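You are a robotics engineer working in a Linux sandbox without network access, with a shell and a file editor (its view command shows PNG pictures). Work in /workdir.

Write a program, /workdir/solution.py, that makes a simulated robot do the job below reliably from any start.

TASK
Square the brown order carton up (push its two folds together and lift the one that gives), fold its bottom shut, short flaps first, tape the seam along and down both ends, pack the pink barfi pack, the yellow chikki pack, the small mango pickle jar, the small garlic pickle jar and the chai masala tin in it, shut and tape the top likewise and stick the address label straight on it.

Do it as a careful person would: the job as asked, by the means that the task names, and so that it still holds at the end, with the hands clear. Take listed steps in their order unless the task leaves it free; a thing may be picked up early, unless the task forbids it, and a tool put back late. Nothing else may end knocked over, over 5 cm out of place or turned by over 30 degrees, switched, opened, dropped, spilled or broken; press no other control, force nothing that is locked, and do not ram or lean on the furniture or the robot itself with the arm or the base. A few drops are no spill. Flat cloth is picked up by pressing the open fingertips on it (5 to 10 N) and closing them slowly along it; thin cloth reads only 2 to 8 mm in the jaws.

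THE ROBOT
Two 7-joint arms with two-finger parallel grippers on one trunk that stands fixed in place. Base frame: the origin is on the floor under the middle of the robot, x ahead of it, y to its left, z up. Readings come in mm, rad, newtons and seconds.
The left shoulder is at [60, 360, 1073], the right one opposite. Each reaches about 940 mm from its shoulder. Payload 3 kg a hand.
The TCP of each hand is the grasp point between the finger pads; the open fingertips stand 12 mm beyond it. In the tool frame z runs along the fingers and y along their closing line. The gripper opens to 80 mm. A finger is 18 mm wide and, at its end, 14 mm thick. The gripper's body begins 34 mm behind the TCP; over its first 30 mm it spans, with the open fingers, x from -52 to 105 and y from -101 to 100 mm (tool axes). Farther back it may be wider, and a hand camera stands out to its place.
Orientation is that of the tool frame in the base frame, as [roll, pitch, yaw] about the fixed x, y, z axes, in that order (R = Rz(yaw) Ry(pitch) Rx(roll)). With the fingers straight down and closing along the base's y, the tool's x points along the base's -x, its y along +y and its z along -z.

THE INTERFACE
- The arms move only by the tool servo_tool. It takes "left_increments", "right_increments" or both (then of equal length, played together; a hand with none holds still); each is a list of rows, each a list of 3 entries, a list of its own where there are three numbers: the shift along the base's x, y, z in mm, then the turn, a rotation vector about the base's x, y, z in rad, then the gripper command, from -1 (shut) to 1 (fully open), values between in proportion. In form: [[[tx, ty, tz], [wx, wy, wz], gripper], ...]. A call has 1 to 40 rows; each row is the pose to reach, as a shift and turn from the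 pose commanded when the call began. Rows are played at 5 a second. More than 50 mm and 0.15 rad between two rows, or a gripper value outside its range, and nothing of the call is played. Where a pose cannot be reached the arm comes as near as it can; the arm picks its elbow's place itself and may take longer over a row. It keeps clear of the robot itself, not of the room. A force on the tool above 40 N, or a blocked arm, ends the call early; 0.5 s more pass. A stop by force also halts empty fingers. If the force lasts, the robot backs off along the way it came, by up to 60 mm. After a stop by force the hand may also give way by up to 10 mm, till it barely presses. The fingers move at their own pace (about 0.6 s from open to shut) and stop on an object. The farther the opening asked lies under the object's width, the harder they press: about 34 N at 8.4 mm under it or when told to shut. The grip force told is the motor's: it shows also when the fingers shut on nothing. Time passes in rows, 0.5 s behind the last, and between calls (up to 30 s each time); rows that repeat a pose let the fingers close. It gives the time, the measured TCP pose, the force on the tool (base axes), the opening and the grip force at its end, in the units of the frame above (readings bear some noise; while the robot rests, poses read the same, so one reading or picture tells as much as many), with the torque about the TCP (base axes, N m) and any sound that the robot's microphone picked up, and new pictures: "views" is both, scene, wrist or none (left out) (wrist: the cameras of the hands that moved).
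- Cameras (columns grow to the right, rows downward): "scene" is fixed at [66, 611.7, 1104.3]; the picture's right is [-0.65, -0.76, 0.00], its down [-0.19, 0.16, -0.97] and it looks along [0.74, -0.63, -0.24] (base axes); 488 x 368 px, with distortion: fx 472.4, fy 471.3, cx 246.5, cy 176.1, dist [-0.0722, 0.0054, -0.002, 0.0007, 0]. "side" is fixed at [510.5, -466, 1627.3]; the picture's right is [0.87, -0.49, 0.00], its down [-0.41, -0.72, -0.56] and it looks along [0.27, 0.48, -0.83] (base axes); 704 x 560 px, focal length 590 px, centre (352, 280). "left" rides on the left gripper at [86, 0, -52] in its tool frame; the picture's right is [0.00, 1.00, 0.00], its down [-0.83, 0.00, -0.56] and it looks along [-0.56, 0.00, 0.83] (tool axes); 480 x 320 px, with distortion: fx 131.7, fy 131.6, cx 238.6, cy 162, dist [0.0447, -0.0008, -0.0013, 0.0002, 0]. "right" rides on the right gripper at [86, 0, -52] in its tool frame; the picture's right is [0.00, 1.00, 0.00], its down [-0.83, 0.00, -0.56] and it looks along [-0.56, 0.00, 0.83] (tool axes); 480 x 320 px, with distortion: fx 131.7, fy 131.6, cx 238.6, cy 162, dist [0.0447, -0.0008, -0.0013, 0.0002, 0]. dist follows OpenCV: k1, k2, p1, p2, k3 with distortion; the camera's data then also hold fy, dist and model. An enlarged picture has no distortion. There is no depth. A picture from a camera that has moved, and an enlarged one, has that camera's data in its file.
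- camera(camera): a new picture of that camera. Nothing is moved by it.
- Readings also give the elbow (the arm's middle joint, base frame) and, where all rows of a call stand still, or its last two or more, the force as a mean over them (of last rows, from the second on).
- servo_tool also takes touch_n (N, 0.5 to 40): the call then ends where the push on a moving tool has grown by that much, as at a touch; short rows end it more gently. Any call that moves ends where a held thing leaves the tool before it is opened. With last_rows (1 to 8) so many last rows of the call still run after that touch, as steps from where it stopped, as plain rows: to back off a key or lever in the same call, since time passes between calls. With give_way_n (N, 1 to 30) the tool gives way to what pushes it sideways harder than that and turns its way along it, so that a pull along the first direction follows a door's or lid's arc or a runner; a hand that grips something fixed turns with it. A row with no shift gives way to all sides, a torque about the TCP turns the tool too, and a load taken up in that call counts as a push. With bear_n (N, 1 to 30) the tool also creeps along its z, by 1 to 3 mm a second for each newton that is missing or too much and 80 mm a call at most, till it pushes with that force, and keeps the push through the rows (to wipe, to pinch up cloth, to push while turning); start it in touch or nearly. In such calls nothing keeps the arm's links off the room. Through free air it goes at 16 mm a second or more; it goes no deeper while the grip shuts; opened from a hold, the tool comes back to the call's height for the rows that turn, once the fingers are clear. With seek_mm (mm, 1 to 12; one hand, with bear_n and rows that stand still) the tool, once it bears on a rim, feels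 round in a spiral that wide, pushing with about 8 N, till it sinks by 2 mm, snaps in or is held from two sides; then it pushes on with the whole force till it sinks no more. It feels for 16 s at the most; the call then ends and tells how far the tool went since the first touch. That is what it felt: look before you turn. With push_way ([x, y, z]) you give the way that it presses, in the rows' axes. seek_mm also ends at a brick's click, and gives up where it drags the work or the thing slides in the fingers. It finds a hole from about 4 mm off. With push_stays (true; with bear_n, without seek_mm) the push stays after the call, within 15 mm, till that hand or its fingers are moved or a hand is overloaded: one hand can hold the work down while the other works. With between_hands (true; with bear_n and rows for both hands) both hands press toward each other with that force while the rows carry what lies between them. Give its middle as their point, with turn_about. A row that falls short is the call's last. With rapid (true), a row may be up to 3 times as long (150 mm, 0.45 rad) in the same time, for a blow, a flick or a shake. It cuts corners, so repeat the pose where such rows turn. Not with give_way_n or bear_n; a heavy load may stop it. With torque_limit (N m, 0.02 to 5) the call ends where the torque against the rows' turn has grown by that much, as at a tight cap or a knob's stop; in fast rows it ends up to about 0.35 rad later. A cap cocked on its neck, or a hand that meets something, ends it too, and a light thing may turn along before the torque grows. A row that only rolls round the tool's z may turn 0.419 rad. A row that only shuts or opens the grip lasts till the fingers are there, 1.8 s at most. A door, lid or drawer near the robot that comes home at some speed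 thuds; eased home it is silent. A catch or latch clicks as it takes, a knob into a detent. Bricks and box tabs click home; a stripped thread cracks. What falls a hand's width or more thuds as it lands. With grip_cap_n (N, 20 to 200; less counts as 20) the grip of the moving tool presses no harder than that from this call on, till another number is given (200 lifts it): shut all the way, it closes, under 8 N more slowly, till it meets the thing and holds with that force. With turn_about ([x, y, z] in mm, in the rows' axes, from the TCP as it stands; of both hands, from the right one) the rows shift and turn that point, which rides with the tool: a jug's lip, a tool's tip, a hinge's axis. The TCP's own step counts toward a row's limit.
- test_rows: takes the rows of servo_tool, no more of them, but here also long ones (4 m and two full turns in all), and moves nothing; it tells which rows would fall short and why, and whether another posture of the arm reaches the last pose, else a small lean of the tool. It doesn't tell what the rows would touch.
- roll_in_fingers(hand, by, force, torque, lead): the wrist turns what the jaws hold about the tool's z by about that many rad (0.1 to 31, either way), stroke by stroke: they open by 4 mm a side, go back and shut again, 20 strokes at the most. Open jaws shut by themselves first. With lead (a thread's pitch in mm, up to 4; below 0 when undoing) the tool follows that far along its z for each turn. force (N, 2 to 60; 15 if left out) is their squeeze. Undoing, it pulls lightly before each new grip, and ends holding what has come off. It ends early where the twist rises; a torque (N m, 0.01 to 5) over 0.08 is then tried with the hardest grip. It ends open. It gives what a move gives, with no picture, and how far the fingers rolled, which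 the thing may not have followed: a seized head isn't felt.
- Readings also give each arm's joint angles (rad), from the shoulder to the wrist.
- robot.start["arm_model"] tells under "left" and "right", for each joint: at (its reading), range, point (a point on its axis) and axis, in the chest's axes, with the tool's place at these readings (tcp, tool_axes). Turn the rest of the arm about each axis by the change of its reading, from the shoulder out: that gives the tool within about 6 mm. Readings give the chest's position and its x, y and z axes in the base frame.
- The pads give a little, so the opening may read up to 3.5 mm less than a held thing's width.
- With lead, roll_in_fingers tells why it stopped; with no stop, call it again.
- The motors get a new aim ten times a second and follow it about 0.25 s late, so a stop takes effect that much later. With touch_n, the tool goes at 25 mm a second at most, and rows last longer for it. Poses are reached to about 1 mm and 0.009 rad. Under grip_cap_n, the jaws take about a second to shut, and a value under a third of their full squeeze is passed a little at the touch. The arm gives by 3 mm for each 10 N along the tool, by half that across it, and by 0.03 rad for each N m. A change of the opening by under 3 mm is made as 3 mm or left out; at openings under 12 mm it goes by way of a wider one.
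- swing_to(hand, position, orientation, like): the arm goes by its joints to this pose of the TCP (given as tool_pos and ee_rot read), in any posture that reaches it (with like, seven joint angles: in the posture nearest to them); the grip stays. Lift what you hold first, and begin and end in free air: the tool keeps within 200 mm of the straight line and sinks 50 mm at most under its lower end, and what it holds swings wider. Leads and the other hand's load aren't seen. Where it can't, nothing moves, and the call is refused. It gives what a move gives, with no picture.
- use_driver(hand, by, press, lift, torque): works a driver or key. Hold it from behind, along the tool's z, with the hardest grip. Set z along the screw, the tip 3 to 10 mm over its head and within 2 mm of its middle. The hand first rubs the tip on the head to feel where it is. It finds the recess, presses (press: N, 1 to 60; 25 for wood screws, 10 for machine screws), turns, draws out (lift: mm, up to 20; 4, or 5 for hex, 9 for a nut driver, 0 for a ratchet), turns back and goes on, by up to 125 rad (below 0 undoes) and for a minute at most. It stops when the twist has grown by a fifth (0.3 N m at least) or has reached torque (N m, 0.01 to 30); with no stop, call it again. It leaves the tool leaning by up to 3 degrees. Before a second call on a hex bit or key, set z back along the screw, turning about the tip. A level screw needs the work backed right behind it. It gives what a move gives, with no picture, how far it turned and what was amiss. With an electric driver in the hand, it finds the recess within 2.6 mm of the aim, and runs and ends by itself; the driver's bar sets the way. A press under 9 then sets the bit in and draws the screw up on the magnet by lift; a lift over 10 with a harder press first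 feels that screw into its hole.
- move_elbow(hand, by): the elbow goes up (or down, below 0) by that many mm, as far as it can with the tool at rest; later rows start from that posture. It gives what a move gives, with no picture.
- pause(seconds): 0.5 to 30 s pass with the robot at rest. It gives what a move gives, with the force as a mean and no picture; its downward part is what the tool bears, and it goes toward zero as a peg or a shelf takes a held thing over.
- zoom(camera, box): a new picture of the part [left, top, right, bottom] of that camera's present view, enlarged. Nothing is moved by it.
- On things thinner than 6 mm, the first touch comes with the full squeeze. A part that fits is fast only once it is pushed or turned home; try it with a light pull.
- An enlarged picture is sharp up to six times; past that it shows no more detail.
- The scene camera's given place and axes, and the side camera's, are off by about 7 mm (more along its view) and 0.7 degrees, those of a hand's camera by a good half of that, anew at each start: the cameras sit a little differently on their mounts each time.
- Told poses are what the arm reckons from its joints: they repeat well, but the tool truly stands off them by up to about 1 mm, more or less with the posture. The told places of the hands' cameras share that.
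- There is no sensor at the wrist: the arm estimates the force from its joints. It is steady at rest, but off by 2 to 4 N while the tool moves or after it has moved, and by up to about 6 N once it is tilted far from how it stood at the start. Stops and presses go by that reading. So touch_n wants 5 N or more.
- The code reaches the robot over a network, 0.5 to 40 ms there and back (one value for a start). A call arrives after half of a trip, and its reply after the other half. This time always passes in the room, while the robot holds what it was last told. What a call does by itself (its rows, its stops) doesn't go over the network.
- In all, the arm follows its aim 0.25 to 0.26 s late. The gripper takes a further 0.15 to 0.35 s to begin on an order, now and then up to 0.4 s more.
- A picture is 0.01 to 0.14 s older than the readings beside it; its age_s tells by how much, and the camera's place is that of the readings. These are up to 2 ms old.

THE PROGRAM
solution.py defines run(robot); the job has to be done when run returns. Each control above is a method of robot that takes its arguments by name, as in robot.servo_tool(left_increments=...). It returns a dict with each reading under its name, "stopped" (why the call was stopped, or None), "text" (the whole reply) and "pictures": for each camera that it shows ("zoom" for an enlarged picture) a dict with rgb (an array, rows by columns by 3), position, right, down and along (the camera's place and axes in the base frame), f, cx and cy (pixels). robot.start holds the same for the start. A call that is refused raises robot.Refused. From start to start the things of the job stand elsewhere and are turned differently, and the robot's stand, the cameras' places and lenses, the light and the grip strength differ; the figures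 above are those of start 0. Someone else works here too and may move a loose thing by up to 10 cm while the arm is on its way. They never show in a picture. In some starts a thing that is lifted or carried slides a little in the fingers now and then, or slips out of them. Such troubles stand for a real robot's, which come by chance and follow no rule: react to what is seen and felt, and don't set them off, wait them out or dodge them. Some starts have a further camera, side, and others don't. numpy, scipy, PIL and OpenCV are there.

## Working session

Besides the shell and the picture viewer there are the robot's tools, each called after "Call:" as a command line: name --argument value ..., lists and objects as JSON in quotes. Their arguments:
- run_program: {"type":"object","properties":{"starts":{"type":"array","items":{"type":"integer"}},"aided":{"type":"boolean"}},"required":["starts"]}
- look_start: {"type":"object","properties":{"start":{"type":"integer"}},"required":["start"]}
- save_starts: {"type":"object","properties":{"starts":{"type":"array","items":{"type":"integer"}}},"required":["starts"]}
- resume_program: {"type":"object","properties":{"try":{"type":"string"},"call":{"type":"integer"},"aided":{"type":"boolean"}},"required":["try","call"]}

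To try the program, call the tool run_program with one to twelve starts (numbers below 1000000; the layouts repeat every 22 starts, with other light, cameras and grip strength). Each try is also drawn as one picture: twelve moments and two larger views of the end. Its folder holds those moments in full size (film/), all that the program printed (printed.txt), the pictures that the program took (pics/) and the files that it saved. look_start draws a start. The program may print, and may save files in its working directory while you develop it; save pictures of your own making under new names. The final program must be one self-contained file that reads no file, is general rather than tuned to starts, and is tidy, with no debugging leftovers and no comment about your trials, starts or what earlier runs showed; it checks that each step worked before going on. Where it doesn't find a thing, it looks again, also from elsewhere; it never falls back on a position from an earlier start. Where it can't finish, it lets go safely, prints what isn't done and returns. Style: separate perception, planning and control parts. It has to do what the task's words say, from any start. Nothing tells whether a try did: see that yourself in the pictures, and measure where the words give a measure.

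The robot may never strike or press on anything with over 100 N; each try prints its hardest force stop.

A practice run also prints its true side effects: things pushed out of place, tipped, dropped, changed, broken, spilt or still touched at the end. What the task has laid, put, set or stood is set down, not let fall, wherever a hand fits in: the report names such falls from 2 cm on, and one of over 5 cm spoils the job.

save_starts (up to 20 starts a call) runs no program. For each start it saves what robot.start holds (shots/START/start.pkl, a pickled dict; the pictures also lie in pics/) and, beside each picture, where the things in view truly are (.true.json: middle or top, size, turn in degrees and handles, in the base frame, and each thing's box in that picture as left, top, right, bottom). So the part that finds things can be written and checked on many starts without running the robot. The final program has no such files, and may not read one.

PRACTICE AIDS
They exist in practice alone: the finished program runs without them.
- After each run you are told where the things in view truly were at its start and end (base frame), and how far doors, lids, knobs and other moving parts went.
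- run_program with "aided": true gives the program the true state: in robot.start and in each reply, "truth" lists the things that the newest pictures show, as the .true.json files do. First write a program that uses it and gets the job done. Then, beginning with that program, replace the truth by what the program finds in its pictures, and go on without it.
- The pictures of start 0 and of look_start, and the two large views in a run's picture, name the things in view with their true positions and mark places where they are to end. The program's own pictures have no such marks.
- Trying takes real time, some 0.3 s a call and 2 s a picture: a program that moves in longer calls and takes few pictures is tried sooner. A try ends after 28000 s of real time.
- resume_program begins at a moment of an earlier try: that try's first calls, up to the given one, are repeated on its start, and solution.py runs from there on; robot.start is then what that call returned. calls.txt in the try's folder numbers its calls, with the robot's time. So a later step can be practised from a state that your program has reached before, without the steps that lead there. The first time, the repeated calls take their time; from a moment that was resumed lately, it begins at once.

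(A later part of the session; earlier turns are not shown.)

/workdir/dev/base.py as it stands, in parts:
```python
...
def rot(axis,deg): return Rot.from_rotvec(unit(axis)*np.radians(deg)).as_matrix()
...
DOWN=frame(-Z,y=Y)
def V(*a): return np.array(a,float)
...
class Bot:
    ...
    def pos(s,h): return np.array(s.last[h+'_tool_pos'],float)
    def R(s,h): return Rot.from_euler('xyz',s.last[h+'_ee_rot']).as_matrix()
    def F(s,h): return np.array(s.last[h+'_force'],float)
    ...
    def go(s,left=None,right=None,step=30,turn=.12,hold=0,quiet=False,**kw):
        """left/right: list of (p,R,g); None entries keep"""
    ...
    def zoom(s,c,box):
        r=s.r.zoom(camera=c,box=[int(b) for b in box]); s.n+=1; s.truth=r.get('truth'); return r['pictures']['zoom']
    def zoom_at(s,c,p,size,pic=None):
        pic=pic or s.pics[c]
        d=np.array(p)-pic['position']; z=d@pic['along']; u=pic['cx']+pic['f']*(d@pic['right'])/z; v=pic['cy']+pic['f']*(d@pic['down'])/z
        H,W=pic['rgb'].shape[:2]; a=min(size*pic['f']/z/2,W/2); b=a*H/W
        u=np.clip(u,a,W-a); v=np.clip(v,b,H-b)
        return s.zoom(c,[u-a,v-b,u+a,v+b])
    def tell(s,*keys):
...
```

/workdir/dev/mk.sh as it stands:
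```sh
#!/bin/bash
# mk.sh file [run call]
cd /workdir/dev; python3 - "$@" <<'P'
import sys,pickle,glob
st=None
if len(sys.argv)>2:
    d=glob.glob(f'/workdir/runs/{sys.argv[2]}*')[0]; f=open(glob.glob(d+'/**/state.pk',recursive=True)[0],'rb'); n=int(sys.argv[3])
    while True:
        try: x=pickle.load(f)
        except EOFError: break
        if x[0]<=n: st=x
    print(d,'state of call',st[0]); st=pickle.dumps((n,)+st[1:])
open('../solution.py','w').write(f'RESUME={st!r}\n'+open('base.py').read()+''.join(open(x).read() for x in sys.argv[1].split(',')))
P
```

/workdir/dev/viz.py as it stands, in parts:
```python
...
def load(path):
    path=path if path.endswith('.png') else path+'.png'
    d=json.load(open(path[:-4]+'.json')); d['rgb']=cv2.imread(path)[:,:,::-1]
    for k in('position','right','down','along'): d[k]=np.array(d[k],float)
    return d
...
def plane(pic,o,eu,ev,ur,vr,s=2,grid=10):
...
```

Call:
resume_program --try "009_start0" --call 19 --aided true

```text
start 0: the program ran to its end; ended at 43 s after 10 calls; force stops 0; side effects: none; picture: runs/010_start0/film.png
truly, at the start (base frame, mm): brown order carton middle [666.0, 41.0, 742.0], turned -91.0 degrees; pink barfi pack middle [820.0, 323.0, 758.0], turned 4.0 degrees; brown order carton inside top [622.0, 42.0, 828.0], turned -91.0 degrees; yellow chikki pack middle [874.0, 240.0, 755.0], turned 12.0 degrees; small mango pickle jar middle [638.0, 236.0, 761.0], turned -77.0 degrees; small garlic pickle jar middle [715.0, 328.0, 761.0], turned -95.0 degrees; chai masala tin middle [759.0, 214.0, 761.0], turned -94.0 degrees; address label middle [885.0, -272.0, 815.0], turned -120.0 degrees; brown order carton back bottom flap middle [569.0, -127.0, 752.0], turned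 to 0.0 degrees (shut 90.0, open 0.0); brown order carton right bottom flap middle [572.0, -162.0, 745.0], turned to -0.0 degrees (shut 90.0, open 0.0); brown order carton back wall middle [663.0, -129.0, 752.0], turned to 178.0 degrees (shut 90.0, open 0.0); brown order carton front bottom flap middle [573.0, 43.0, 742.0], turned to 0.0 degrees (shut 90.0, open 0.0); brown order carton right wall middle [662.0, -164.0, 745.0], turned to 2.0 degrees (shut 90.0, open 0.0); brown order carton left bottom flap middle [577.0, 78.0, 749.0], turned to 0.0 degrees (shut 90.0, open 0.0); brown order carton left wall middle [667.0, 76.0, 749.0], turned to 2.0 degrees (shut 90.0, open 0.0); brown order carton back top flap middle [757.0, -131.0, 752.0], turned to 0.0 degrees (shut 90.0, open 0.0)
truly, at the end (base frame, mm): brown order carton middle [667.0, 36.0, 742.0], turned -91.0 degrees; pink barfi pack middle [820.0, 323.0, 758.0], turned 4.0 degrees; brown order carton inside top [622.0, 37.0, 828.0], turned -91.0 degrees; yellow chikki pack middle [874.0, 240.0, 755.0], turned 12.0 degrees; small mango pickle jar middle [638.0, 236.0, 761.0], turned -77.0 degrees; small garlic pickle jar middle [715.0, 328.0, 761.0], turned -95.0 degrees; chai masala tin middle [759.0, 214.0, 761.0], turned -94.0 degrees; address label middle [885.0, -272.0, 815.0], turned -120.0 degrees; brown order carton left wall middle [667.0, 73.0, 761.0], turned to 10.8 degrees (shut 90.0, open 0.0); brown order carton left bottom flap middle [577.0, 75.0, 761.0], turned to 0.0 degrees (shut 90.0, open 0.0); brown order carton left top flap middle [757.0, 72.0, 761.0], turned to 0.0 degrees (shut 90.0, open 0.0); brown order carton right wall middle [663.0, -168.0, 758.0], turned to 10.8 degrees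 (shut 90.0, open 0.0); brown order carton front bottom flap middle [573.0, 38.0, 742.0], turned to 0.1 degrees (shut 90.0, open 0.0); brown order carton front top flap middle [760.0, 35.0, 742.0], turned to 0.0 degrees (shut 90.0, open 0.0); brown order carton back wall middle [664.0, -131.0, 777.0], turned to 169.2 degrees (shut 90.0, open 0.0); brown order carton right top flap middle [753.0, -169.0, 758.0], turned to -0.0 degrees (shut 90.0, open 0.0)
truly, parts that move: brown order carton back bottom flap turns from 90 (shut) to 0 (open) degrees: 0 at the start, 0 to 0 on the way, -0 at the end; brown order carton right bottom flap turns from 90 (shut) to 0 (open) degrees: -0 at the start, -0 to -0 on the way, -0 at the end; brown order carton back wall turns from 90 (shut) to 0 (open) degrees: 178 at the start, 131.6 to 178 on the way, 169.2 at the end; brown order carton front bottom flap turns from 90 (shut) to 0 (open) degrees: 0 at the start, 0 to 0.1 on the way, 0.1 at the end; brown order carton right wall turns from 90 (shut) to 0 (open) degrees: 2 at the start, 2 to 48.4 on the way, 10.8 at the end; brown order carton left bottom flap turns from 90 (shut) to 0 (open) degrees: 0 at the start, 0 to 0 on the way, 0 at the end; brown order carton left wall turns from 90 (shut) to 0 (open) degrees: 2 at the start, 2 to 48.5 on the way, 10.8 at the end; brown order carton back top flap turns from 90 (shut) to 0 (open) degrees: 0 at the start, 0 to 0 on the way, 0 at the end
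#20 t=30 l [668.9 168.4 753.6] e[ 0.9  2.4 -0.4] a0.1 F[ 0.2  3.3 -0.5] w48.1  
[ 1.  -8.3  3.3]
   T: right wall=47.2
#22 t=33 r [ 661.6 -224.7  853.5] e[-0.1 -0.5  0.2] a0.3 F[ 0.5 -1.8 -2.2] w48.1  
[ 0.1 -0.4 -1.5]
   T: right wall=38.5
#24 t=36 r [ 661.6 -249.4  838.3] e[-0.1 -0.2  0. ] a0.3 F[ 0.4 -0.5 -2.7] w48.1  
[ 0.2 -1.4 -1.9]
   T: right wall=10.8
#26 t=38 r [ 661.3 -284.5  838.2] e[-0.4 -0.3 -0.1] a0.3 F[ 0.3 -0.7 -1.1] w48.1  
   T: right wall=10.8
   T: right wall=10.8
```

```bash
cd /workdir; python3 dev/mont.py - 3 420 zoom; tail -3 runs/010*/calls.txt | cut -c1-200
```

```text
/workdir/runs/010_start0 5
27 37.8 s zoom
28 43.3 s pause
29 43.3 s zoom
```

View /tmp/a.png

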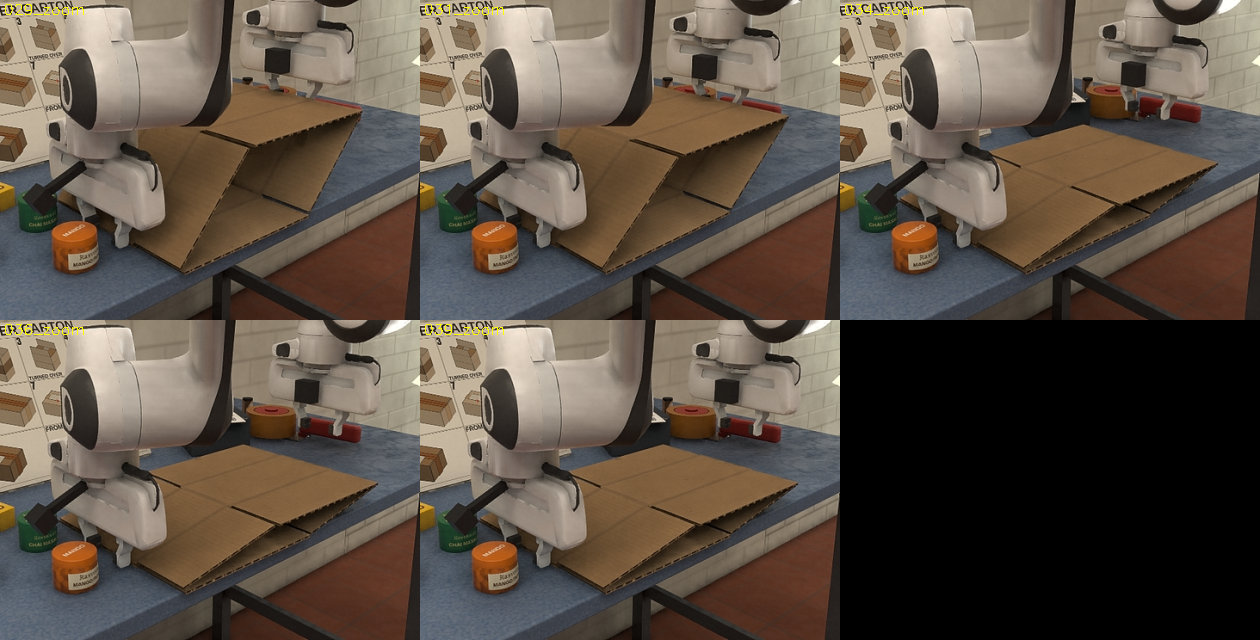

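```bash
cd /workdir/dev; cat > e3.py <<'E'
def run(robot):
    b=Bot(robot)
    C=rot(Z,-1); O=V(667,37,740)
    P=lambda x,y,z: O+C@V(x,y,z)
    RR=C@rot(Z,90)@DOWN
    def look(*k): b.zoom_at('scene',P(0,-60,60),600); T=b.tell('right wall',*k); print('     C',T.get('brown order carton',{}).get('centre'),T['brown order carton right wall']['pivot'])
    def hook(th,down):
        t=np.radians(th); tilt=rot(X,-max(0,th-90))
        corner=V(0,-120-170*np.cos(t)-3.5*np.sin(t),3.5+170*np.sin(t)+3.5)
        return P(*(corner+tilt@V(0,-10,-down))),C@tilt@C.T@RR
    l0=b.cmd['left'][0]
    b.go(left=(l0+V(0,12,0),),right=hook(48,8),step=2,hold=2); look()
    b.go(right=hook(50,25),step=3,hold=2); look()
    b.go(right=hook(58,30),step=3,hold=2); look()
    b.go(right=(b.cmd['right'][0]-V(0,0,20),),step=1,touch_n=5); look()
    b.go(left=[(l0+V(0,14,60),),(l0+V(-50,150,200),)],step=20,hold=2); look()
    d=hook(58,0)[0][2]-b.pos('right')[2]; print('down',d)
    for th in(70,90,105,115):
        b.go(right=hook(th,d-max(0,th-90)*.4),step=4,hold=2); look()
    b.go(right=(b.cmd['right'][0]+V(0,-90,60),),step=5,hold=2); look()
    b.go(right=(b.cmd['right'][0]+V(0,-50,60),RR),step=15,hold=2); look()
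E
./mk.sh e3.py 009 19
```

```text
/workdir/runs/009_start0 state of call 19
```

Call:
resume_program --try "009_start0" --call 19 --aided true

```text
start 0: the program ran to its end; ended at 60 s after 22 calls; force stops 0; side effects: none; picture: runs/011_start0/film.png
truly, at the start (base frame, mm): brown order carton middle [666.0, 41.0, 742.0], turned -91.0 degrees; pink barfi pack middle [820.0, 323.0, 758.0], turned 4.0 degrees; brown order carton inside top [622.0, 42.0, 828.0], turned -91.0 degrees; yellow chikki pack middle [874.0, 240.0, 755.0], turned 12.0 degrees; small mango pickle jar middle [638.0, 236.0, 761.0], turned -77.0 degrees; small garlic pickle jar middle [715.0, 328.0, 761.0], turned -95.0 degrees; chai masala tin middle [759.0, 214.0, 761.0], turned -94.0 degrees; address label middle [885.0, -272.0, 815.0], turned -120.0 degrees; brown order carton back bottom flap middle [569.0, -127.0, 752.0], turned to 0.0 degrees (shut 90.0, open 0.0); brown order carton right bottom flap middle [572.0, -162.0, 745.0], turned to -0.0 degrees (shut 90.0, open 0.0); brown order carton back wall middle [663.0, -129.0, 752.0], turned to 178.0 degrees (shut 90.0, open 0.0); brown order carton front bottom flap middle [573.0, 43.0, 742.0], turned to 0.0 degrees (shut 90.0, open 0.0); brown order carton right wall middle [662.0, -164.0, 745.0], turned to 2.0 degrees (shut 90.0, open 0.0); brown order carton left bottom flap middle [577.0, 78.0, 749.0], turned to 0.0 degrees (shut 90.0, open 0.0); brown order carton left wall middle [667.0, 76.0, 749.0], turned to 2.0 degrees (shut 90.0, open 0.0); brown order carton back top flap middle [757.0, -131.0, 752.0], turned to 0.0 degrees (shut 90.0, open 0.0)
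truly, at the end (base frame, mm): brown order carton middle [659.0, 87.0, 764.0], turned -88.0 degrees; pink barfi pack middle [820.0, 323.0, 758.0], turned 4.0 degrees; brown order carton inside top [615.0, 69.0, 850.0], turned -88.0 degrees; yellow chikki pack middle [874.0, 240.0, 755.0], turned 12.0 degrees; small mango pickle jar middle [638.0, 236.0, 761.0], turned -77.0 degrees; small garlic pickle jar middle [715.0, 328.0, 761.0], turned -95.0 degrees; chai masala tin middle [759.0, 214.0, 761.0], turned -93.0 degrees; address label middle [885.0, -272.0, 815.0], turned -120.0 degrees; brown order carton left wall middle [658.0, 120.0, 792.0], turned to 11.7 degrees (shut 90.0, open 0.0); brown order carton back wall middle [665.0, -83.0, 771.0], turned to 168.3 degrees (shut 90.0, open 0.0); brown order carton left bottom flap middle [568.0, 116.0, 792.0], turned to -0.0 degrees (shut 90.0, open 0.0); brown order carton back bottom flap middle [572.0, -87.0, 771.0], turned to 0.1 degrees (shut 90.0, open 0.0); brown order carton back top flap middle [759.0, -80.0, 771.0], turned to 0.1 degrees (shut 90.0, open 0.0); brown order carton left top flap middle [748.0, 123.0, 792.0], turned to -0.1 degrees (shut 90.0, open 0.0); brown order carton right bottom flap middle [577.0, -119.0, 743.0], turned to 0.6 degrees (shut 90.0, open 0.0); brown order carton front bottom flap middle [565.0, 84.0, 765.0], turned to 0.8 degrees (shut 90.0, open 0.0)
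truly, parts that move: brown order carton back bottom flap turns from 90 (shut) to 0 (open) degrees: 0 at the start, 0 to 0.1 on the way, 0.1 at the end; brown order carton right bottom flap turns from 90 (shut) to 0 (open) degrees: -0 at the start, -0 to 0.6 on the way, 0.6 at the end; brown order carton back wall turns from 90 (shut) to 0 (open) degrees: 178 at the start, 128.8 to 178 on the way, 168.3 at the end; brown order carton front bottom flap turns from 90 (shut) to 0 (open) degrees: 0 at the start, 0 to 0.8 on the way, 0.8 at the end; brown order carton right wall turns from 90 (shut) to 0 (open) degrees: 2 at the start, 2 to 51.2 on the way, 11.7 at the end; brown order carton left bottom flap turns from 90 (shut) to 0 (open) degrees: 0 at the start, 0 to 0 on the way, -0 at the end; brown order carton left wall turns from 90 (shut) to 0 (open) degrees: 2 at the start, 2 to 51.3 on the way, 11.7 at the end; brown order carton back top flap turns from 90 (shut) to 0 (open) degrees: 0 at the start, 0 to 0.1 on the way, 0.1 at the end
#20 t=30 l [668.1 166.6 753.6] e[ 0.1  0.6 -0.4] a0.2 F[ 0.7  0.6 -0.9] w48.1 r [ 662.7 -210.8  865.2] e[-0.  -1.5 -0.1] a0.3 F[ 0.4 -3.7 -1.3] w48.1  
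   T: right wall=46.9
     C [667.0, 36.0, 742.0] [665.0, -84.0, 743.0]
#22 t=32 r [ 664.1 -210.5  856.5] e[ 1.3 -5.6  4.3] a0.5 F[ -0.8 -12.2   6.6] w48.1  
   T: right wall=45.4
     C [667.0, 40.0, 742.0] [666.0, -80.0, 743.0]
#24 t=34 r [ 665.2 -195.   868.2] e[ 2.1 -9.   7. ] a0.6 F[ -1.2 -19.1  11.1] w48.1  
   T: right wall=51.2
     C [668.0, 42.0, 742.0] [667.0, -78.0, 743.0]
#26 t=36 r [ 665.6 -196.   867.3] e[  2.5 -10.   26.1] a0.8 F[ 0.1 -2.3 -2. ] w48.1 stopped in row 4 (right hand): the force on the tool changed by as much as was asked; the  
   T: right wall=50.5
     C [668.0, 43.0, 742.0] [667.0, -77.0, 744.0]
#28 t=40 l [618.9 310.7 953.4] e[ 0.9  6.7 -0.6] a0.6 F[ 0.2  0.2 -1.1] w48.1  
   T: right wall=11.7
     C [659.0, 87.0, 764.0] [663.0, -31.0, 743.0]
down 23.668176346592418
#30 t=43 r [ 663.8 -153.8  882.9] e[ 0.1  0.6 -0.2] a0.3 F[ 0.8 -1.6 -2.6] w48.1  
   T: right wall=11.7
     C [659.0, 87.0, 764.0] [663.0, -31.0, 743.0]
#32 t=47 r [665.1 -96.2 893.8] e[0.4 0.3 0.5] a0.3 F[-1.1 -2.6 -2.4] w48.1  
   T: right wall=11.7
     C [659.0, 87.0, 764.0] [663.0, -31.0, 743.0]
#34 t=50 r [665.8 -55.9 896.9] e[0.4 0.7 0.2] a0.2 F[ 0.3 -1.5 -3.5] w48.1  
   T: right wall=11.7
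     C [659.0, 87.0, 764.0] [663.0, -31.0, 743.0]
#36 t=53 r [665.5 -28.8 893.4] e[-0.3  0.4  0.5] a0.3 F[ 1.9  0.2 -2.6] w48.1  
   T: right wall=11.7
     C [659.0, 87.0, 764.0] [663.0, -31.0, 743.0]
#38 t=58 r [ 666.3 -118.9  953.1] e[0.5 0.3 0.2] a0.3 F[ 0.3 -0.6 -2.7] w48.1  
   T: right wall=11.7
     C [659.0, 87.0, 764.0] [663.0, -31.0, 743.0]
#40 t=60 r [ 665.7 -168.9 1012.9] e[-0.1  0.3 -0. ] a0.2 F[ 0.5 -2.1 -2.9] w48.1  
   T: right wall=11.7
     C [659.0, 87.0, 764.0] [663.0, -31.0, 743.0]
```

```bash
cd /workdir; python3 dev/mont.py - 4 360 3:
```

```text
/workdir/runs/011_start0 8
```

View /tmp/a.png

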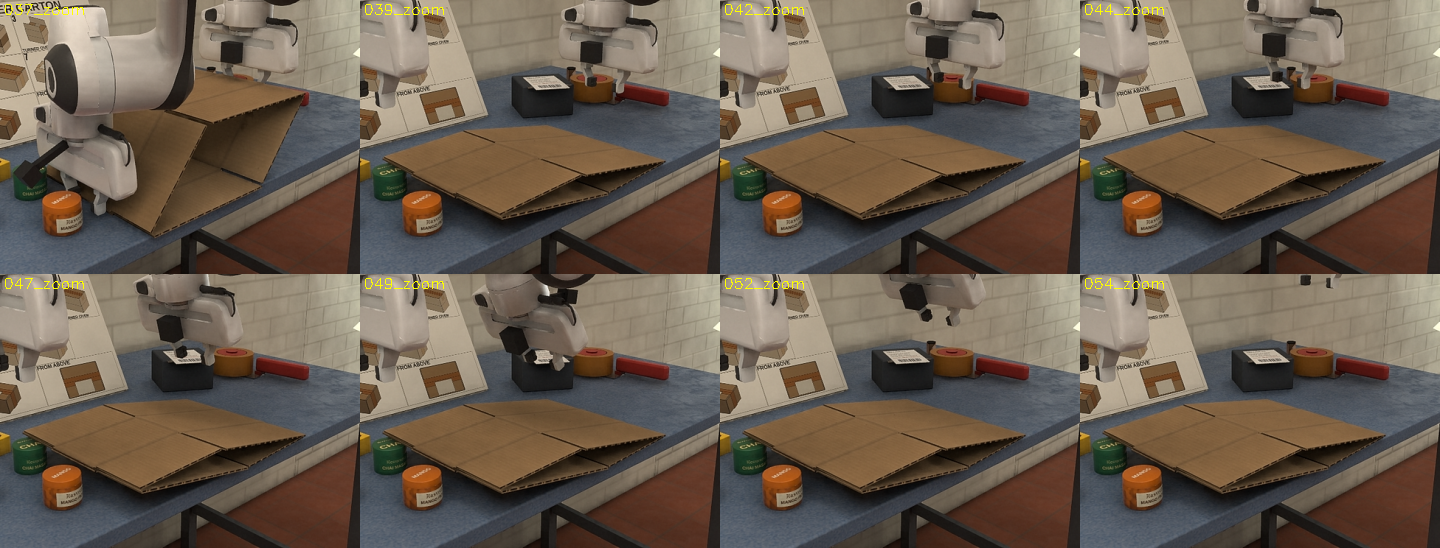

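```bash
cd /workdir/dev; cat > e3.py <<'E'
def run(robot):
    b=Bot(robot)
    C=rot(Z,-1); O=V(667,37,740)
    P=lambda x,y,z: O+C@V(x,y,z)
    RR=C@rot(Z,90)@DOWN
    def look(*k): b.zoom_at('scene',P(0,-60,60),600); T=b.tell('right wall',*k); print('     ',T['brown order carton right wall']['pivot'],b.F('left'))
    def hook(th,down,dy=0):
        t=np.radians(th); tilt=rot(X,-max(0,th-90))
        corner=V(0,dy-120-170*np.cos(t)-3.5*np.sin(t),3.5+170*np.sin(t)+3.5)
        return P(*(corner+tilt@V(0,-10,-down))),C@tilt@C.T@RR
    l0=b.cmd['left'][0]
    b.go(left=(l0+V(0,12,0),),right=hook(48,8),step=2,hold=2,quiet=True)
    b.go(right=[hook(56,8,-4),hook(64,8,-10),hook(72,8,-15)],step=4,hold=2); look()
    b.go(right=hook(80,8,-19),step=4,hold=2); look()
    b.go(right=(b.cmd['right'][0]-V(0,0,45),),step=2,touch_n=6); look()
    d=hook(80,0)[0][2]-b.pos('right')[2]; print('down',d)
    b.go(right=hook(80,d+2,-19),hold=2)
    b.go(left=[(l0+V(0,20,5),),(l0+V(0,20,60),),(l0+V(-50,150,200),)],step=20,hold=2,quiet=True); look()
    for th in(90,105,115):
        b.go(right=hook(th,d+2-max(0,th-90)*.35,-19),step=4,hold=2); look()
    b.go(right=[hook(105,d-8,-19),hook(95,d-6,-19),hook(85,d-6,-19)],step=4,hold=2); look()
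    b.go(right=(b.cmd['right'][0]+V(0,-50,60),RR),step=8,hold=2); look()
E
./mk.sh e3.py 009 19
```

```text
/workdir/runs/009_start0 state of call 19
```

Call:
resume_program --try "009_start0" --call 19 --aided true

```text
start 0: the program ran to its end; ended at 59 s after 20 calls; force stops 0; side effects: none; picture: runs/012_start0/film.png
truly, at the start (base frame, mm): brown order carton middle [666.0, 41.0, 742.0], turned -91.0 degrees; pink barfi pack middle [820.0, 323.0, 758.0], turned 4.0 degrees; brown order carton inside top [622.0, 42.0, 828.0], turned -91.0 degrees; yellow chikki pack middle [874.0, 240.0, 755.0], turned 12.0 degrees; small mango pickle jar middle [638.0, 236.0, 761.0], turned -77.0 degrees; small garlic pickle jar middle [715.0, 328.0, 761.0], turned -95.0 degrees; chai masala tin middle [759.0, 214.0, 761.0], turned -94.0 degrees; address label middle [885.0, -272.0, 815.0], turned -120.0 degrees; brown order carton back bottom flap middle [569.0, -127.0, 752.0], turned to 0.0 degrees (shut 90.0, open 0.0); brown order carton right bottom flap middle [572.0, -162.0, 745.0], turned to -0.0 degrees (shut 90.0, open 0.0); brown order carton back wall middle [663.0, -129.0, 752.0], turned to 178.0 degrees (shut 90.0, open 0.0); brown order carton front bottom flap middle [573.0, 43.0, 742.0], turned to 0.0 degrees (shut 90.0, open 0.0); brown order carton right wall middle [662.0, -164.0, 745.0], turned to 2.0 degrees (shut 90.0, open 0.0); brown order carton left bottom flap middle [577.0, 78.0, 749.0], turned to 0.0 degrees (shut 90.0, open 0.0); brown order carton left wall middle [667.0, 76.0, 749.0], turned to 2.0 degrees (shut 90.0, open 0.0); brown order carton back top flap middle [757.0, -131.0, 752.0], turned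 to 0.0 degrees (shut 90.0, open 0.0)
truly, at the end (base frame, mm): brown order carton middle [671.0, 86.0, 742.0], turned -92.0 degrees; pink barfi pack middle [820.0, 323.0, 758.0], turned 4.0 degrees; brown order carton inside top [626.0, 87.0, 828.0], turned -92.0 degrees; yellow chikki pack middle [874.0, 240.0, 755.0], turned 12.0 degrees; small mango pickle jar middle [638.0, 236.0, 761.0], turned -77.0 degrees; small garlic pickle jar middle [715.0, 328.0, 761.0], turned -95.0 degrees; chai masala tin middle [760.0, 231.0, 761.0], turned -92.0 degrees; address label middle [885.0, -272.0, 815.0], turned -120.0 degrees; brown order carton back wall middle [666.0, -73.0, 807.0], turned to 158.9 degrees (shut 90.0, open 0.0); brown order carton right wall middle [665.0, -114.0, 773.0], turned to 21.1 degrees (shut 90.0, open 0.0); brown order carton back top flap middle [760.0, -75.0, 807.0], turned to 0.0 degrees (shut 90.0, open 0.0); brown order carton back bottom flap middle [573.0, -70.0, 807.0], turned to 0.0 degrees (shut 90.0, open 0.0); brown order carton right top flap middle [755.0, -117.0, 772.0], turned to -0.0 degrees (shut 90.0, open 0.0); brown order carton right bottom flap middle [575.0, -112.0, 772.0], turned to -0.0 degrees (shut 90.0, open 0.0); brown order carton left bottom flap middle [582.0, 130.0, 776.0], turned to 0.0 degrees (shut 90.0, open 0.0); brown order carton left wall middle [672.0, 127.0, 776.0], turned to 21.1 degrees (shut 90.0, open 0.0)
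truly, parts that move: brown order carton back bottom flap turns from 90 (shut) to 0 (open) degrees: 0 at the start, 0 to 0 on the way, 0 at the end; brown order carton right bottom flap turns from 90 (shut) to 0 (open) degrees: -0 at the start, -0 to -0 on the way, -0 at the end; brown order carton back wall turns from 90 (shut) to 0 (open) degrees: 178 at the start, 101.1 to 178 on the way, 158.9 at the end; brown order carton front bottom flap turns from 90 (shut) to 0 (open) degrees: 0 at the start, 0 to 0.1 on the way, 0 at the end; brown order carton right wall turns from 90 (shut) to 0 (open) degrees: 2 at the start, 2 to 78.9 on the way, 21.1 at the end; brown order carton left bottom flap turns from 90 (shut) to 0 (open) degrees: 0 at the start, 0 to 0 on the way, 0 at the end; brown order carton left wall turns from 90 (shut) to 0 (open) degrees: 2 at the start, 2 to 78.9 on the way, 21.1 at the end; brown order carton back top flap turns from 90 (shut) to 0 (open) degrees: 0 at the start, 0 to 0 on the way, 0 at the end
#21 t=34 r [ 663.9 -168.9  900.6] e[ 0.4 -5.1 -0.1] a0.3 F[  0.2 -10.5  -2.6] w48.1  
   T: right wall=67.0
      [666.0, -92.0, 745.0] [-2.1 15.9 10.1]
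#23 t=36 r [ 664.5 -150.8  908. ] e[ 0.7 -5.9  1.6] a0.4 F[  1.3 -12.    2.4] w48.1  
   T: right wall=76.7
      [667.0, -100.0, 743.0] [-2.  19.3 14.3]
#25 t=37 r [ 665.3 -151.5  907.6] e[ 1.5 -6.6 46.2] a0.3 F[ 1.  -3.7 -0.4] w48.1 stopped in row 3 (right hand): the force on the tool changed by as much as was asked; the  
   T: right wall=77.0
      [667.0, -101.0, 744.0] [-0.7  3.8  1.1]
down 6.817318012075361
#27 t=38 r [ 664.4 -146.   907.4] e[ 0.6 -1.1  1.8] a0.3 F[ 0.4 -6.1  2.8] w48.1  
   T: right wall=21.1
      [668.0, -34.0, 743.0] [-1.1  0.  -1.7]
#30 t=45 r [ 664.5 -114.4  908.8] e[0.2 1.1 0.6] a0.3 F[ 0.  -0.2 -3.4] w48.1  
   T: right wall=21.1
      [668.0, -34.0, 743.0] [-1.   0.  -1.9]
#32 t=48 r [665.2 -71.  911.1] e[0.1 0.9 0.8] a0.1 F[-1.3 -1.6 -1.6] w48.1  
   T: right wall=21.1
      [668.0, -34.0, 743.0] [-0.4  0.1 -1.1]
#34 t=50 r [665.4 -41.8 905.6] e[-0.2  0.6  0.4] a0.3 F[ 0.8 -1.2 -2.8] w48.1  
   T: right wall=21.1
      [668.0, -34.0, 743.0] [ 0.2 -0.6 -1.1]
#36 t=56 r [ 664.4 -129.7  915.7] e[0.3 0.6 0.2] a0.2 F[-0.4 -3.3 -3. ] w48.1  
   T: right wall=21.1
      [668.0, -34.0, 743.0] [ 0.1  0.2 -1.3]
#38 t=59 r [ 664.2 -179.5  975.6] e[0.1 0.8 0.1] a0.2 F[ 0.3 -2.4 -1.1] w48.1  
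   T: right wall=21.1
      [668.0, -34.0, 743.0] [-0.1  0.2 -1.1]
```

```bash
cd /workdir; python3 dev/mont.py - 4 360 1:
```

```text
/workdir/runs/012_start0 8
```

View /tmp/a.png

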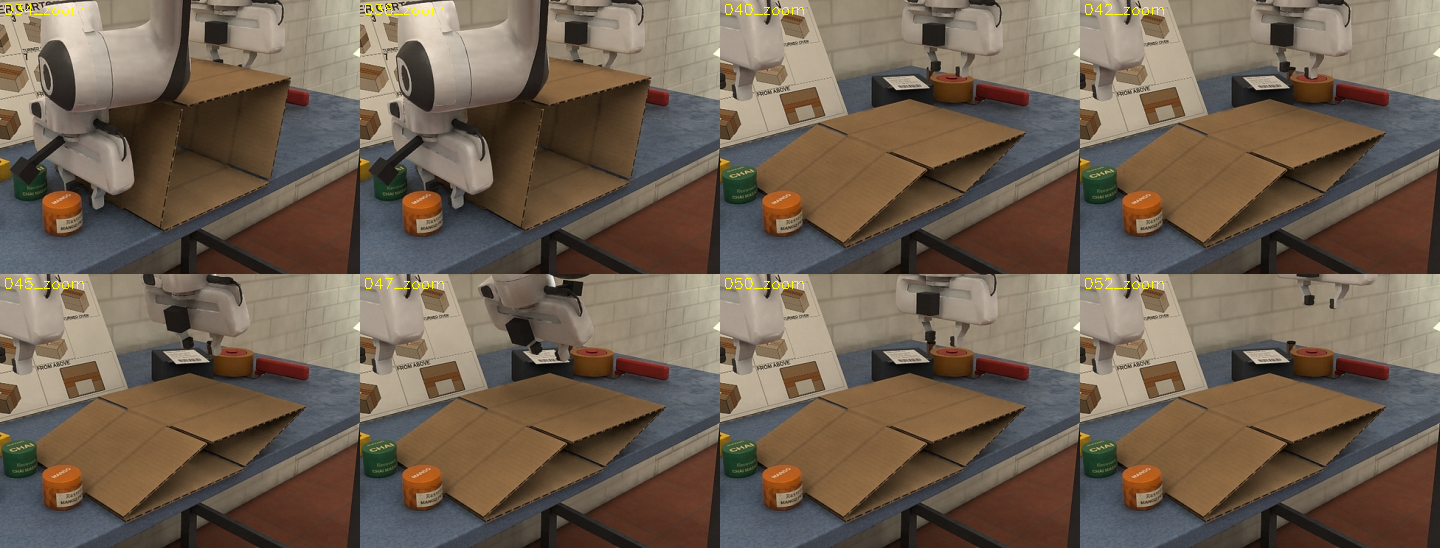

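```bash
cd /workdir/dev; cat > e3.py <<'E'
def run(robot):
    b=Bot(robot)
    C=rot(Z,-1); O=V(667,40,740)
    P=lambda x,y,z: O+C@V(x,y,z)
    RL=C@rot(Z,-90)@DOWN; RR=C@rot(Z,90)@DOWN
    def look(*k): b.zoom_at('scene',P(0,-100,90),600); T=b.tell('right wall',*k); print('     ',T['brown order carton right wall']['pivot'],b.F('left'),b.F('right'))
    def st(th):
        t=np.radians(th); I=lambda xs,ys: np.interp(th,xs,ys)
        sh=I([2,35,65,75],[0,0,-85,-115]); pre=I([2,12,45,90],[14,13,3,2.5]); tl=I([60,76],[0,20])
        corner=V(0,sh-120-170*np.cos(t)-3.5*np.sin(t),3.5+170*np.sin(t)+I([2,30],[4.5,1]))
        Rl=C@rot(X,-tl)@C.T@RL
        lp=P(0,sh+120+I([2,45,80,90],[-1.5,1.5,3,9])-pre,2+18*np.sin(np.radians(tl)))-Rl@V(-9,0,12)
        return (lp,Rl),(P(*(corner+V(0,-9+pre,0))),RR)
    S=[st(t) for t in (5,10,15,20,30,40,50,60,65,70,76)]
    b.go(left=[s[0] for s in S],right=[s[1] for s in S],step=6,hold=2); look()
    S=[st(t) for t in (83,90)]
    b.go(left=[s[0] for s in S],right=[s[1] for s in S],step=5,hold=2); look()
    for k in range(4):
        b.go(right=(b.cmd['right'][0]-V(0,0,9),),step=3,hold=2)
        if b.F('right')[2]>15: break
    look()
E
./mk.sh e3.py 008 6
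```

```text
/workdir/runs/008_start0 state of call 6
```

Call:
resume_program --try "008_start0" --call 6 --aided true

```text
start 0: the program ran to its end; ended at 32 s after 10 calls; force stops 0; side effects: order carton right is still touched; order carton left is still touched; picture: runs/013_start0/film.png
truly, at the start (base frame, mm): brown order carton middle [666.0, 41.0, 742.0], turned -91.0 degrees; pink barfi pack middle [820.0, 323.0, 758.0], turned 4.0 degrees; brown order carton inside top [622.0, 42.0, 828.0], turned -91.0 degrees; yellow chikki pack middle [874.0, 240.0, 755.0], turned 12.0 degrees; small mango pickle jar middle [638.0, 236.0, 761.0], turned -77.0 degrees; small garlic pickle jar middle [715.0, 328.0, 761.0], turned -95.0 degrees; chai masala tin middle [759.0, 214.0, 761.0], turned -94.0 degrees; address label middle [885.0, -272.0, 815.0], turned -120.0 degrees; brown order carton back bottom flap middle [569.0, -127.0, 752.0], turned to 0.0 degrees (shut 90.0, open 0.0); brown order carton right bottom flap middle [572.0, -162.0, 745.0], turned to -0.0 degrees (shut 90.0, open 0.0); brown order carton back wall middle [663.0, -129.0, 752.0], turned to 178.0 degrees (shut 90.0, open 0.0); brown order carton front bottom flap middle [573.0, 43.0, 742.0], turned to 0.0 degrees (shut 90.0, open 0.0); brown order carton right wall middle [662.0, -164.0, 745.0], turned to 2.0 degrees (shut 90.0, open 0.0); brown order carton left bottom flap middle [577.0, 78.0, 749.0], turned to 0.0 degrees (shut 90.0, open 0.0); brown order carton left wall middle [667.0, 76.0, 749.0], turned to 2.0 degrees (shut 90.0, open 0.0); brown order carton back top flap middle [757.0, -131.0, 752.0], turned to 0.0 degrees (shut 90.0, open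 0.0)
truly, at the end (base frame, mm): brown order carton middle [664.0, -113.0, 743.0], turned -91.0 degrees; pink barfi pack middle [820.0, 323.0, 758.0], turned 4.0 degrees; brown order carton inside top [619.0, -113.0, 830.0], turned -91.0 degrees; yellow chikki pack middle [874.0, 240.0, 755.0], turned 12.0 degrees; small mango pickle jar middle [638.0, 236.0, 761.0], turned -77.0 degrees; small garlic pickle jar middle [715.0, 328.0, 761.0], turned -95.0 degrees; chai masala tin middle [759.0, 214.0, 761.0], turned -94.0 degrees; address label middle [885.0, -272.0, 815.0], turned -120.0 degrees; brown order carton right wall middle [662.0, -209.0, 826.0], turned to 107.5 degrees (shut 90.0, open 0.0); brown order carton left wall middle [667.0, 34.0, 827.0], turned to 107.5 degrees (shut 90.0, open 0.0); brown order carton right top flap middle [752.0, -211.0, 825.0], turned to -0.0 degrees (shut 90.0, open 0.0); brown order carton right bottom flap middle [572.0, -208.0, 825.0], turned to -0.0 degrees (shut 90.0, open 0.0); brown order carton left bottom flap middle [577.0, 36.0, 827.0], turned to 0.0 degrees (shut 90.0, open 0.0); brown order carton left top flap middle [757.0, 32.0, 827.0], turned to 0.0 degrees (shut 90.0, open 0.0); brown order carton back wall middle [665.0, -63.0, 909.0], turned to 72.5 degrees (shut 90.0, open 0.0); brown order carton back top flap middle [759.0, -65.0, 909.0], turned to 0.0 degrees (shut 90.0, open 0.0)
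truly, parts that move: brown order carton back bottom flap turns from 90 (shut) to 0 (open) degrees: 0 at the start, 0 to 0 on the way, 0 at the end; brown order carton right bottom flap turns from 90 (shut) to 0 (open) degrees: -0 at the start, -0 to -0 on the way, -0 at the end; brown order carton back wall turns from 90 (shut) to 0 (open) degrees: 178 at the start, 72.5 to 178 on the way, 72.5 at the end; brown order carton front bottom flap turns from 90 (shut) to 0 (open) degrees: 0 at the start, 0 to 0 on the way, 0 at the end; brown order carton right wall turns from 90 (shut) to 0 (open) degrees: 2 at the start, 2 to 107.5 on the way, 107.5 at the end; brown order carton left bottom flap turns from 90 (shut) to 0 (open) degrees: 0 at the start, 0 to 0 on the way, 0 at the end; brown order carton left wall turns from 90 (shut) to 0 (open) degrees: 2 at the start, 2 to 107.5 on the way, 107.5 at the end; brown order carton back top flap turns from 90 (shut) to 0 (open) degrees: 0 at the start, 0 to 0 on the way, 0 at the end
#7 t=22 l [669.3  61.2 758.7] e[2.  3.5 2.3] a0.9 F[1.  8.1 1.4] w48.1 r [ 662.3 -249.1  909.4] e[ 0.3 -3.3 -0.1] a0.2 F[ 0.4 -8.  -3.3] w48.1  
#8 t=23 l [669.2  60.8 758.8] e[1.9 3.1 2.4] a0.8 F[0.9 8.5 0.9] w48.1 r [ 662.2 -248.6  909.3] e[ 0.2 -2.8 -0.2] a0.2 F[ 0.6 -7.9 -3.4] w48.1  
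   T: right wall=75.8
      [663.0, -196.0, 744.0] [0.9 8.5 0.9] [ 0.6 -7.9 -3.4]
#10 t=26 l [667.6  65.5 755.7] e[ 0.2  1.4 -0.7] a0.2 F[-1.   4.6 -4.4] w48.1 r [ 662.8 -207.7  914.7] e[ 0.1 -2.7  0.2] a0.2 F[-0.2 -7.5 -0.5] w48.1  
   T: right wall=93.1
      [662.0, -224.0, 791.0] [-1.   4.6 -4.4] [-0.2 -7.5 -0.5]
#12 t=27 r [ 662.9 -206.4  905.5] e[ 0.2 -1.4  0. ] a0.1 F[-0.4 -4.3 -1.7] w48.1  
#13 t=29 r [ 662.7 -206.3  896.3] e[-0.  -1.3 -0.2] a0.2 F[-0.3 -4.4 -1.8] w48.1  
#14 t=30 r [ 662.9 -206.8  888.1] e[ 0.2 -1.8  0.6] a0.1 F[ 0.5 -4.9 -0.8] w48.1  
#15 t=32 r [ 662.8 -207.1  878.6] e[ 0.1 -2.1  0.1] a0.2 F[ 0.6 -5.1 -0.7] w48.1  
   T: right wall=107.5
      [662.0, -233.0, 743.0] [-1.7  4.1 -3.8] [ 0.6 -5.1 -0.7]
```

```bash
cd /workdir; python3 dev/mont.py - 3 480
```

```text
/workdir/runs/013_start0 3
```

View /tmp/a.png

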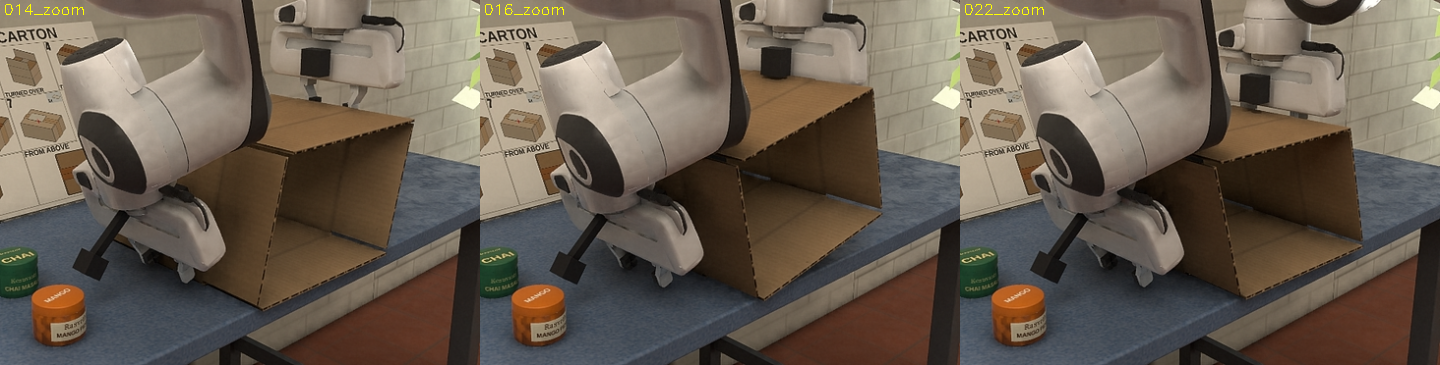

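```bash
cd /workdir; python3 - <<'E'
import pickle,numpy as np
np.set_printoptions(precision=2,suppress=True)
f=open('runs/013_start0/state.pk','rb'); x=pickle.load(f); print(x[1]['right'][1],x[1]['left'][1])
E
python3 dev/mont.py - 2 700 film 5,11
```

```text
[[-0.02 -1.    0.  ]
 [-1.    0.02  0.  ]
 [ 0.    0.   -1.  ]] [[ 0.02  1.   -0.01]
 [ 0.94 -0.02 -0.34]
 [-0.34 -0.   -0.94]]
/workdir/runs/013_start0 2
```

View /tmp/a.png

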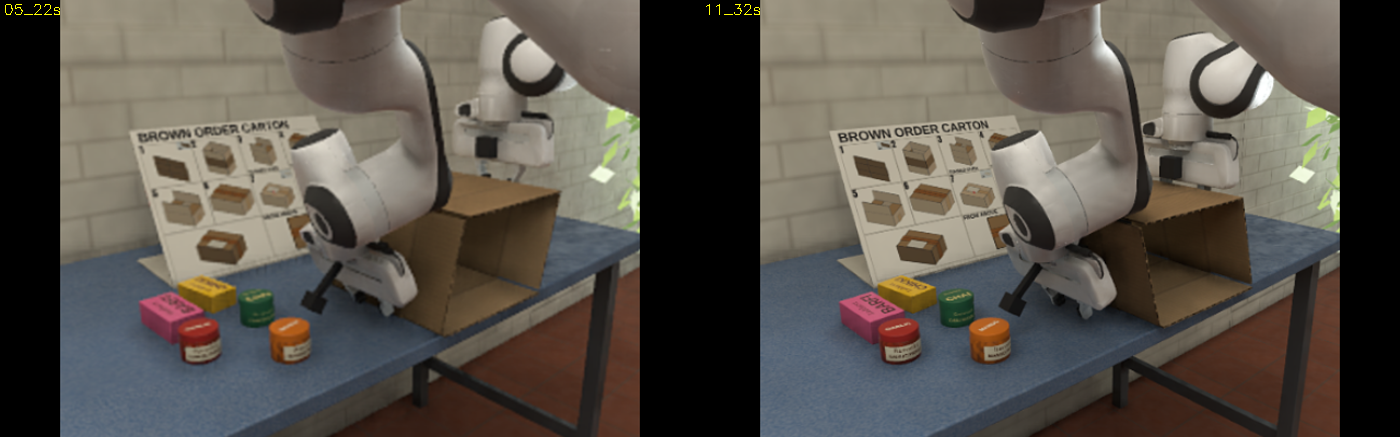

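```bash
cd /workdir/dev; cat > e4.py <<'E'
def run(robot):
    b=Bot(robot)
    b.go(left=(V(450,450,1300),),quiet=True)
    c=b.pics['scene']['position']; p=V(600,-100,1040); d=p-c; a=np.degrees(np.arctan2(d[1],d[0]))
    out=[]
    for k,g in((0,1),(90,1),(180,-1)):
        b.go(right=(p,rot(Z,a+k)@DOWN,g),hold=3,quiet=True)
        z=b.zoom_at('scene',p+V(0,0,60),300)
        out.append((b.pos('right'),b.R('right'),b.last['right_joint angles']))
        z=b.zoom_at('scene',p+V(0,0,190),700)
    pickle.dump(out,open('o.pk','wb'))
E
./mk.sh e4.py
```

```text
(no output)
```

Call:
run_program --starts '[0]'

```text
start 0: the program ran to its end; ended at 13 s after 10 calls; force stops 0; side effects: none; picture: runs/014_start0/film.png
truly, at the start (base frame, mm): brown order carton middle [666.0, 41.0, 742.0], turned -91.0 degrees; pink barfi pack middle [820.0, 323.0, 758.0], turned 4.0 degrees; brown order carton inside top [622.0, 42.0, 828.0], turned -91.0 degrees; yellow chikki pack middle [874.0, 240.0, 755.0], turned 12.0 degrees; small mango pickle jar middle [638.0, 236.0, 761.0], turned -77.0 degrees; small garlic pickle jar middle [715.0, 328.0, 761.0], turned -95.0 degrees; chai masala tin middle [759.0, 214.0, 761.0], turned -94.0 degrees; address label middle [885.0, -272.0, 815.0], turned -120.0 degrees; brown order carton back bottom flap middle [569.0, -127.0, 752.0], turned to 0.0 degrees (shut 90.0, open 0.0); brown order carton right bottom flap middle [572.0, -162.0, 745.0], turned to -0.0 degrees (shut 90.0, open 0.0); brown order carton back wall middle [663.0, -129.0, 752.0], turned to 178.0 degrees (shut 90.0, open 0.0); brown order carton front bottom flap middle [573.0, 43.0, 742.0], turned to 0.0 degrees (shut 90.0, open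 0.0); brown order carton right wall middle [662.0, -164.0, 745.0], turned to 2.0 degrees (shut 90.0, open 0.0); brown order carton left bottom flap middle [577.0, 78.0, 749.0], turned to 0.0 degrees (shut 90.0, open 0.0); brown order carton left wall middle [667.0, 76.0, 749.0], turned to 2.0 degrees (shut 90.0, open 0.0); brown order carton back top flap middle [757.0, -131.0, 752.0], turned to 0.0 degrees (shut 90.0, open 0.0)
truly, at the end (base frame, mm): brown order carton middle [666.0, 41.0, 742.0], turned -91.0 degrees; pink barfi pack middle [820.0, 323.0, 758.0], turned 4.0 degrees; brown order carton inside top [622.0, 42.0, 828.0], turned -91.0 degrees; yellow chikki pack middle [874.0, 240.0, 755.0], turned 12.0 degrees; small mango pickle jar middle [638.0, 236.0, 761.0], turned -77.0 degrees; small garlic pickle jar middle [715.0, 328.0, 761.0], turned -95.0 degrees; chai masala tin middle [759.0, 214.0, 761.0], turned -94.0 degrees; address label middle [885.0, -272.0, 815.0], turned -120.0 degrees; brown order carton back bottom flap middle [569.0, -127.0, 752.0], turned to 0.0 degrees (shut 90.0, open 0.0); brown order carton back wall middle [663.0, -129.0, 752.0], turned to 178.0 degrees (shut 90.0, open 0.0); brown order carton right bottom flap middle [572.0, -162.0, 745.0], turned to -0.0 degrees (shut 90.0, open 0.0); brown order carton right wall middle [662.0, -164.0, 745.0], turned to 2.0 degrees (shut 90.0, open 0.0); brown order carton back top flap middle [757.0, -131.0, 752.0], turned to 0.0 degrees (shut 90.0, open 0.0); brown order carton front bottom flap middle [573.0, 43.0, 742.0], turned to 0.0 degrees (shut 90.0, open 0.0); brown order carton right top flap middle [752.0, -166.0, 745.0], turned to -0.0 degrees (shut 90.0, open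 0.0); brown order carton left bottom flap middle [577.0, 78.0, 749.0], turned to 0.0 degrees (shut 90.0, open 0.0)
truly, parts that move: brown order carton back bottom flap turns from 90 (shut) to 0 (open) degrees: 0 at the start, 0 to 0 on the way, 0 at the end; brown order carton right bottom flap turns from 90 (shut) to 0 (open) degrees: -0 at the start, -0 to -0 on the way, -0 at the end; brown order carton back wall turns from 90 (shut) to 0 (open) degrees: 178 at the start, 178 to 178 on the way, 178 at the end; brown order carton front bottom flap turns from 90 (shut) to 0 (open) degrees: 0 at the start, 0 to 0 on the way, 0 at the end; brown order carton right wall turns from 90 (shut) to 0 (open) degrees: 2 at the start, 2 to 2 on the way, 2 at the end; brown order carton left bottom flap turns from 90 (shut) to 0 (open) degrees: 0 at the start, 0 to 0 on the way, 0 at the end; brown order carton left wall turns from 90 (shut) to 0 (open) degrees: 2 at the start, 2 to 2 on the way, 2 at the end; brown order carton back top flap turns from 90 (shut) to 0 (open) degrees: 0 at the start, 0 to 0 on the way, 0 at the end
```

```bash
cd /workdir/dev; python3 - <<'E'
from viz import *
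import pickle
r=R('014'); o=pickle.load(open(r+'../o.pk','rb')); fs=sorted(glob.glob(r+'*zoom.png'))
A=[]
for i,(p,M,q) in enumerate(o):
    pic=load(fs[2*i]); A.append(plane(pic,p,M[:,0] if i==1 else M[:,1],-M[:,2],(-120,120),(-30,160),2.4)); print(q)
B=[cv2.resize(cv2.imread(fs[2*i+1]),(576,434)) for i in range(3)]
cv2.imwrite('/tmp/a.png',np.vstack([np.hstack(A),np.hstack(B)]))
E
```

```text
[0.398, 0.183, 0.054, 1.915, -0.012, 1.045, 1.384]
[0.284, 0.183, 0.175, 1.916, -0.038, 1.044, -0.171]
[0.168, 0.19, 0.297, 1.915, -0.063, 1.049, -1.723]
```

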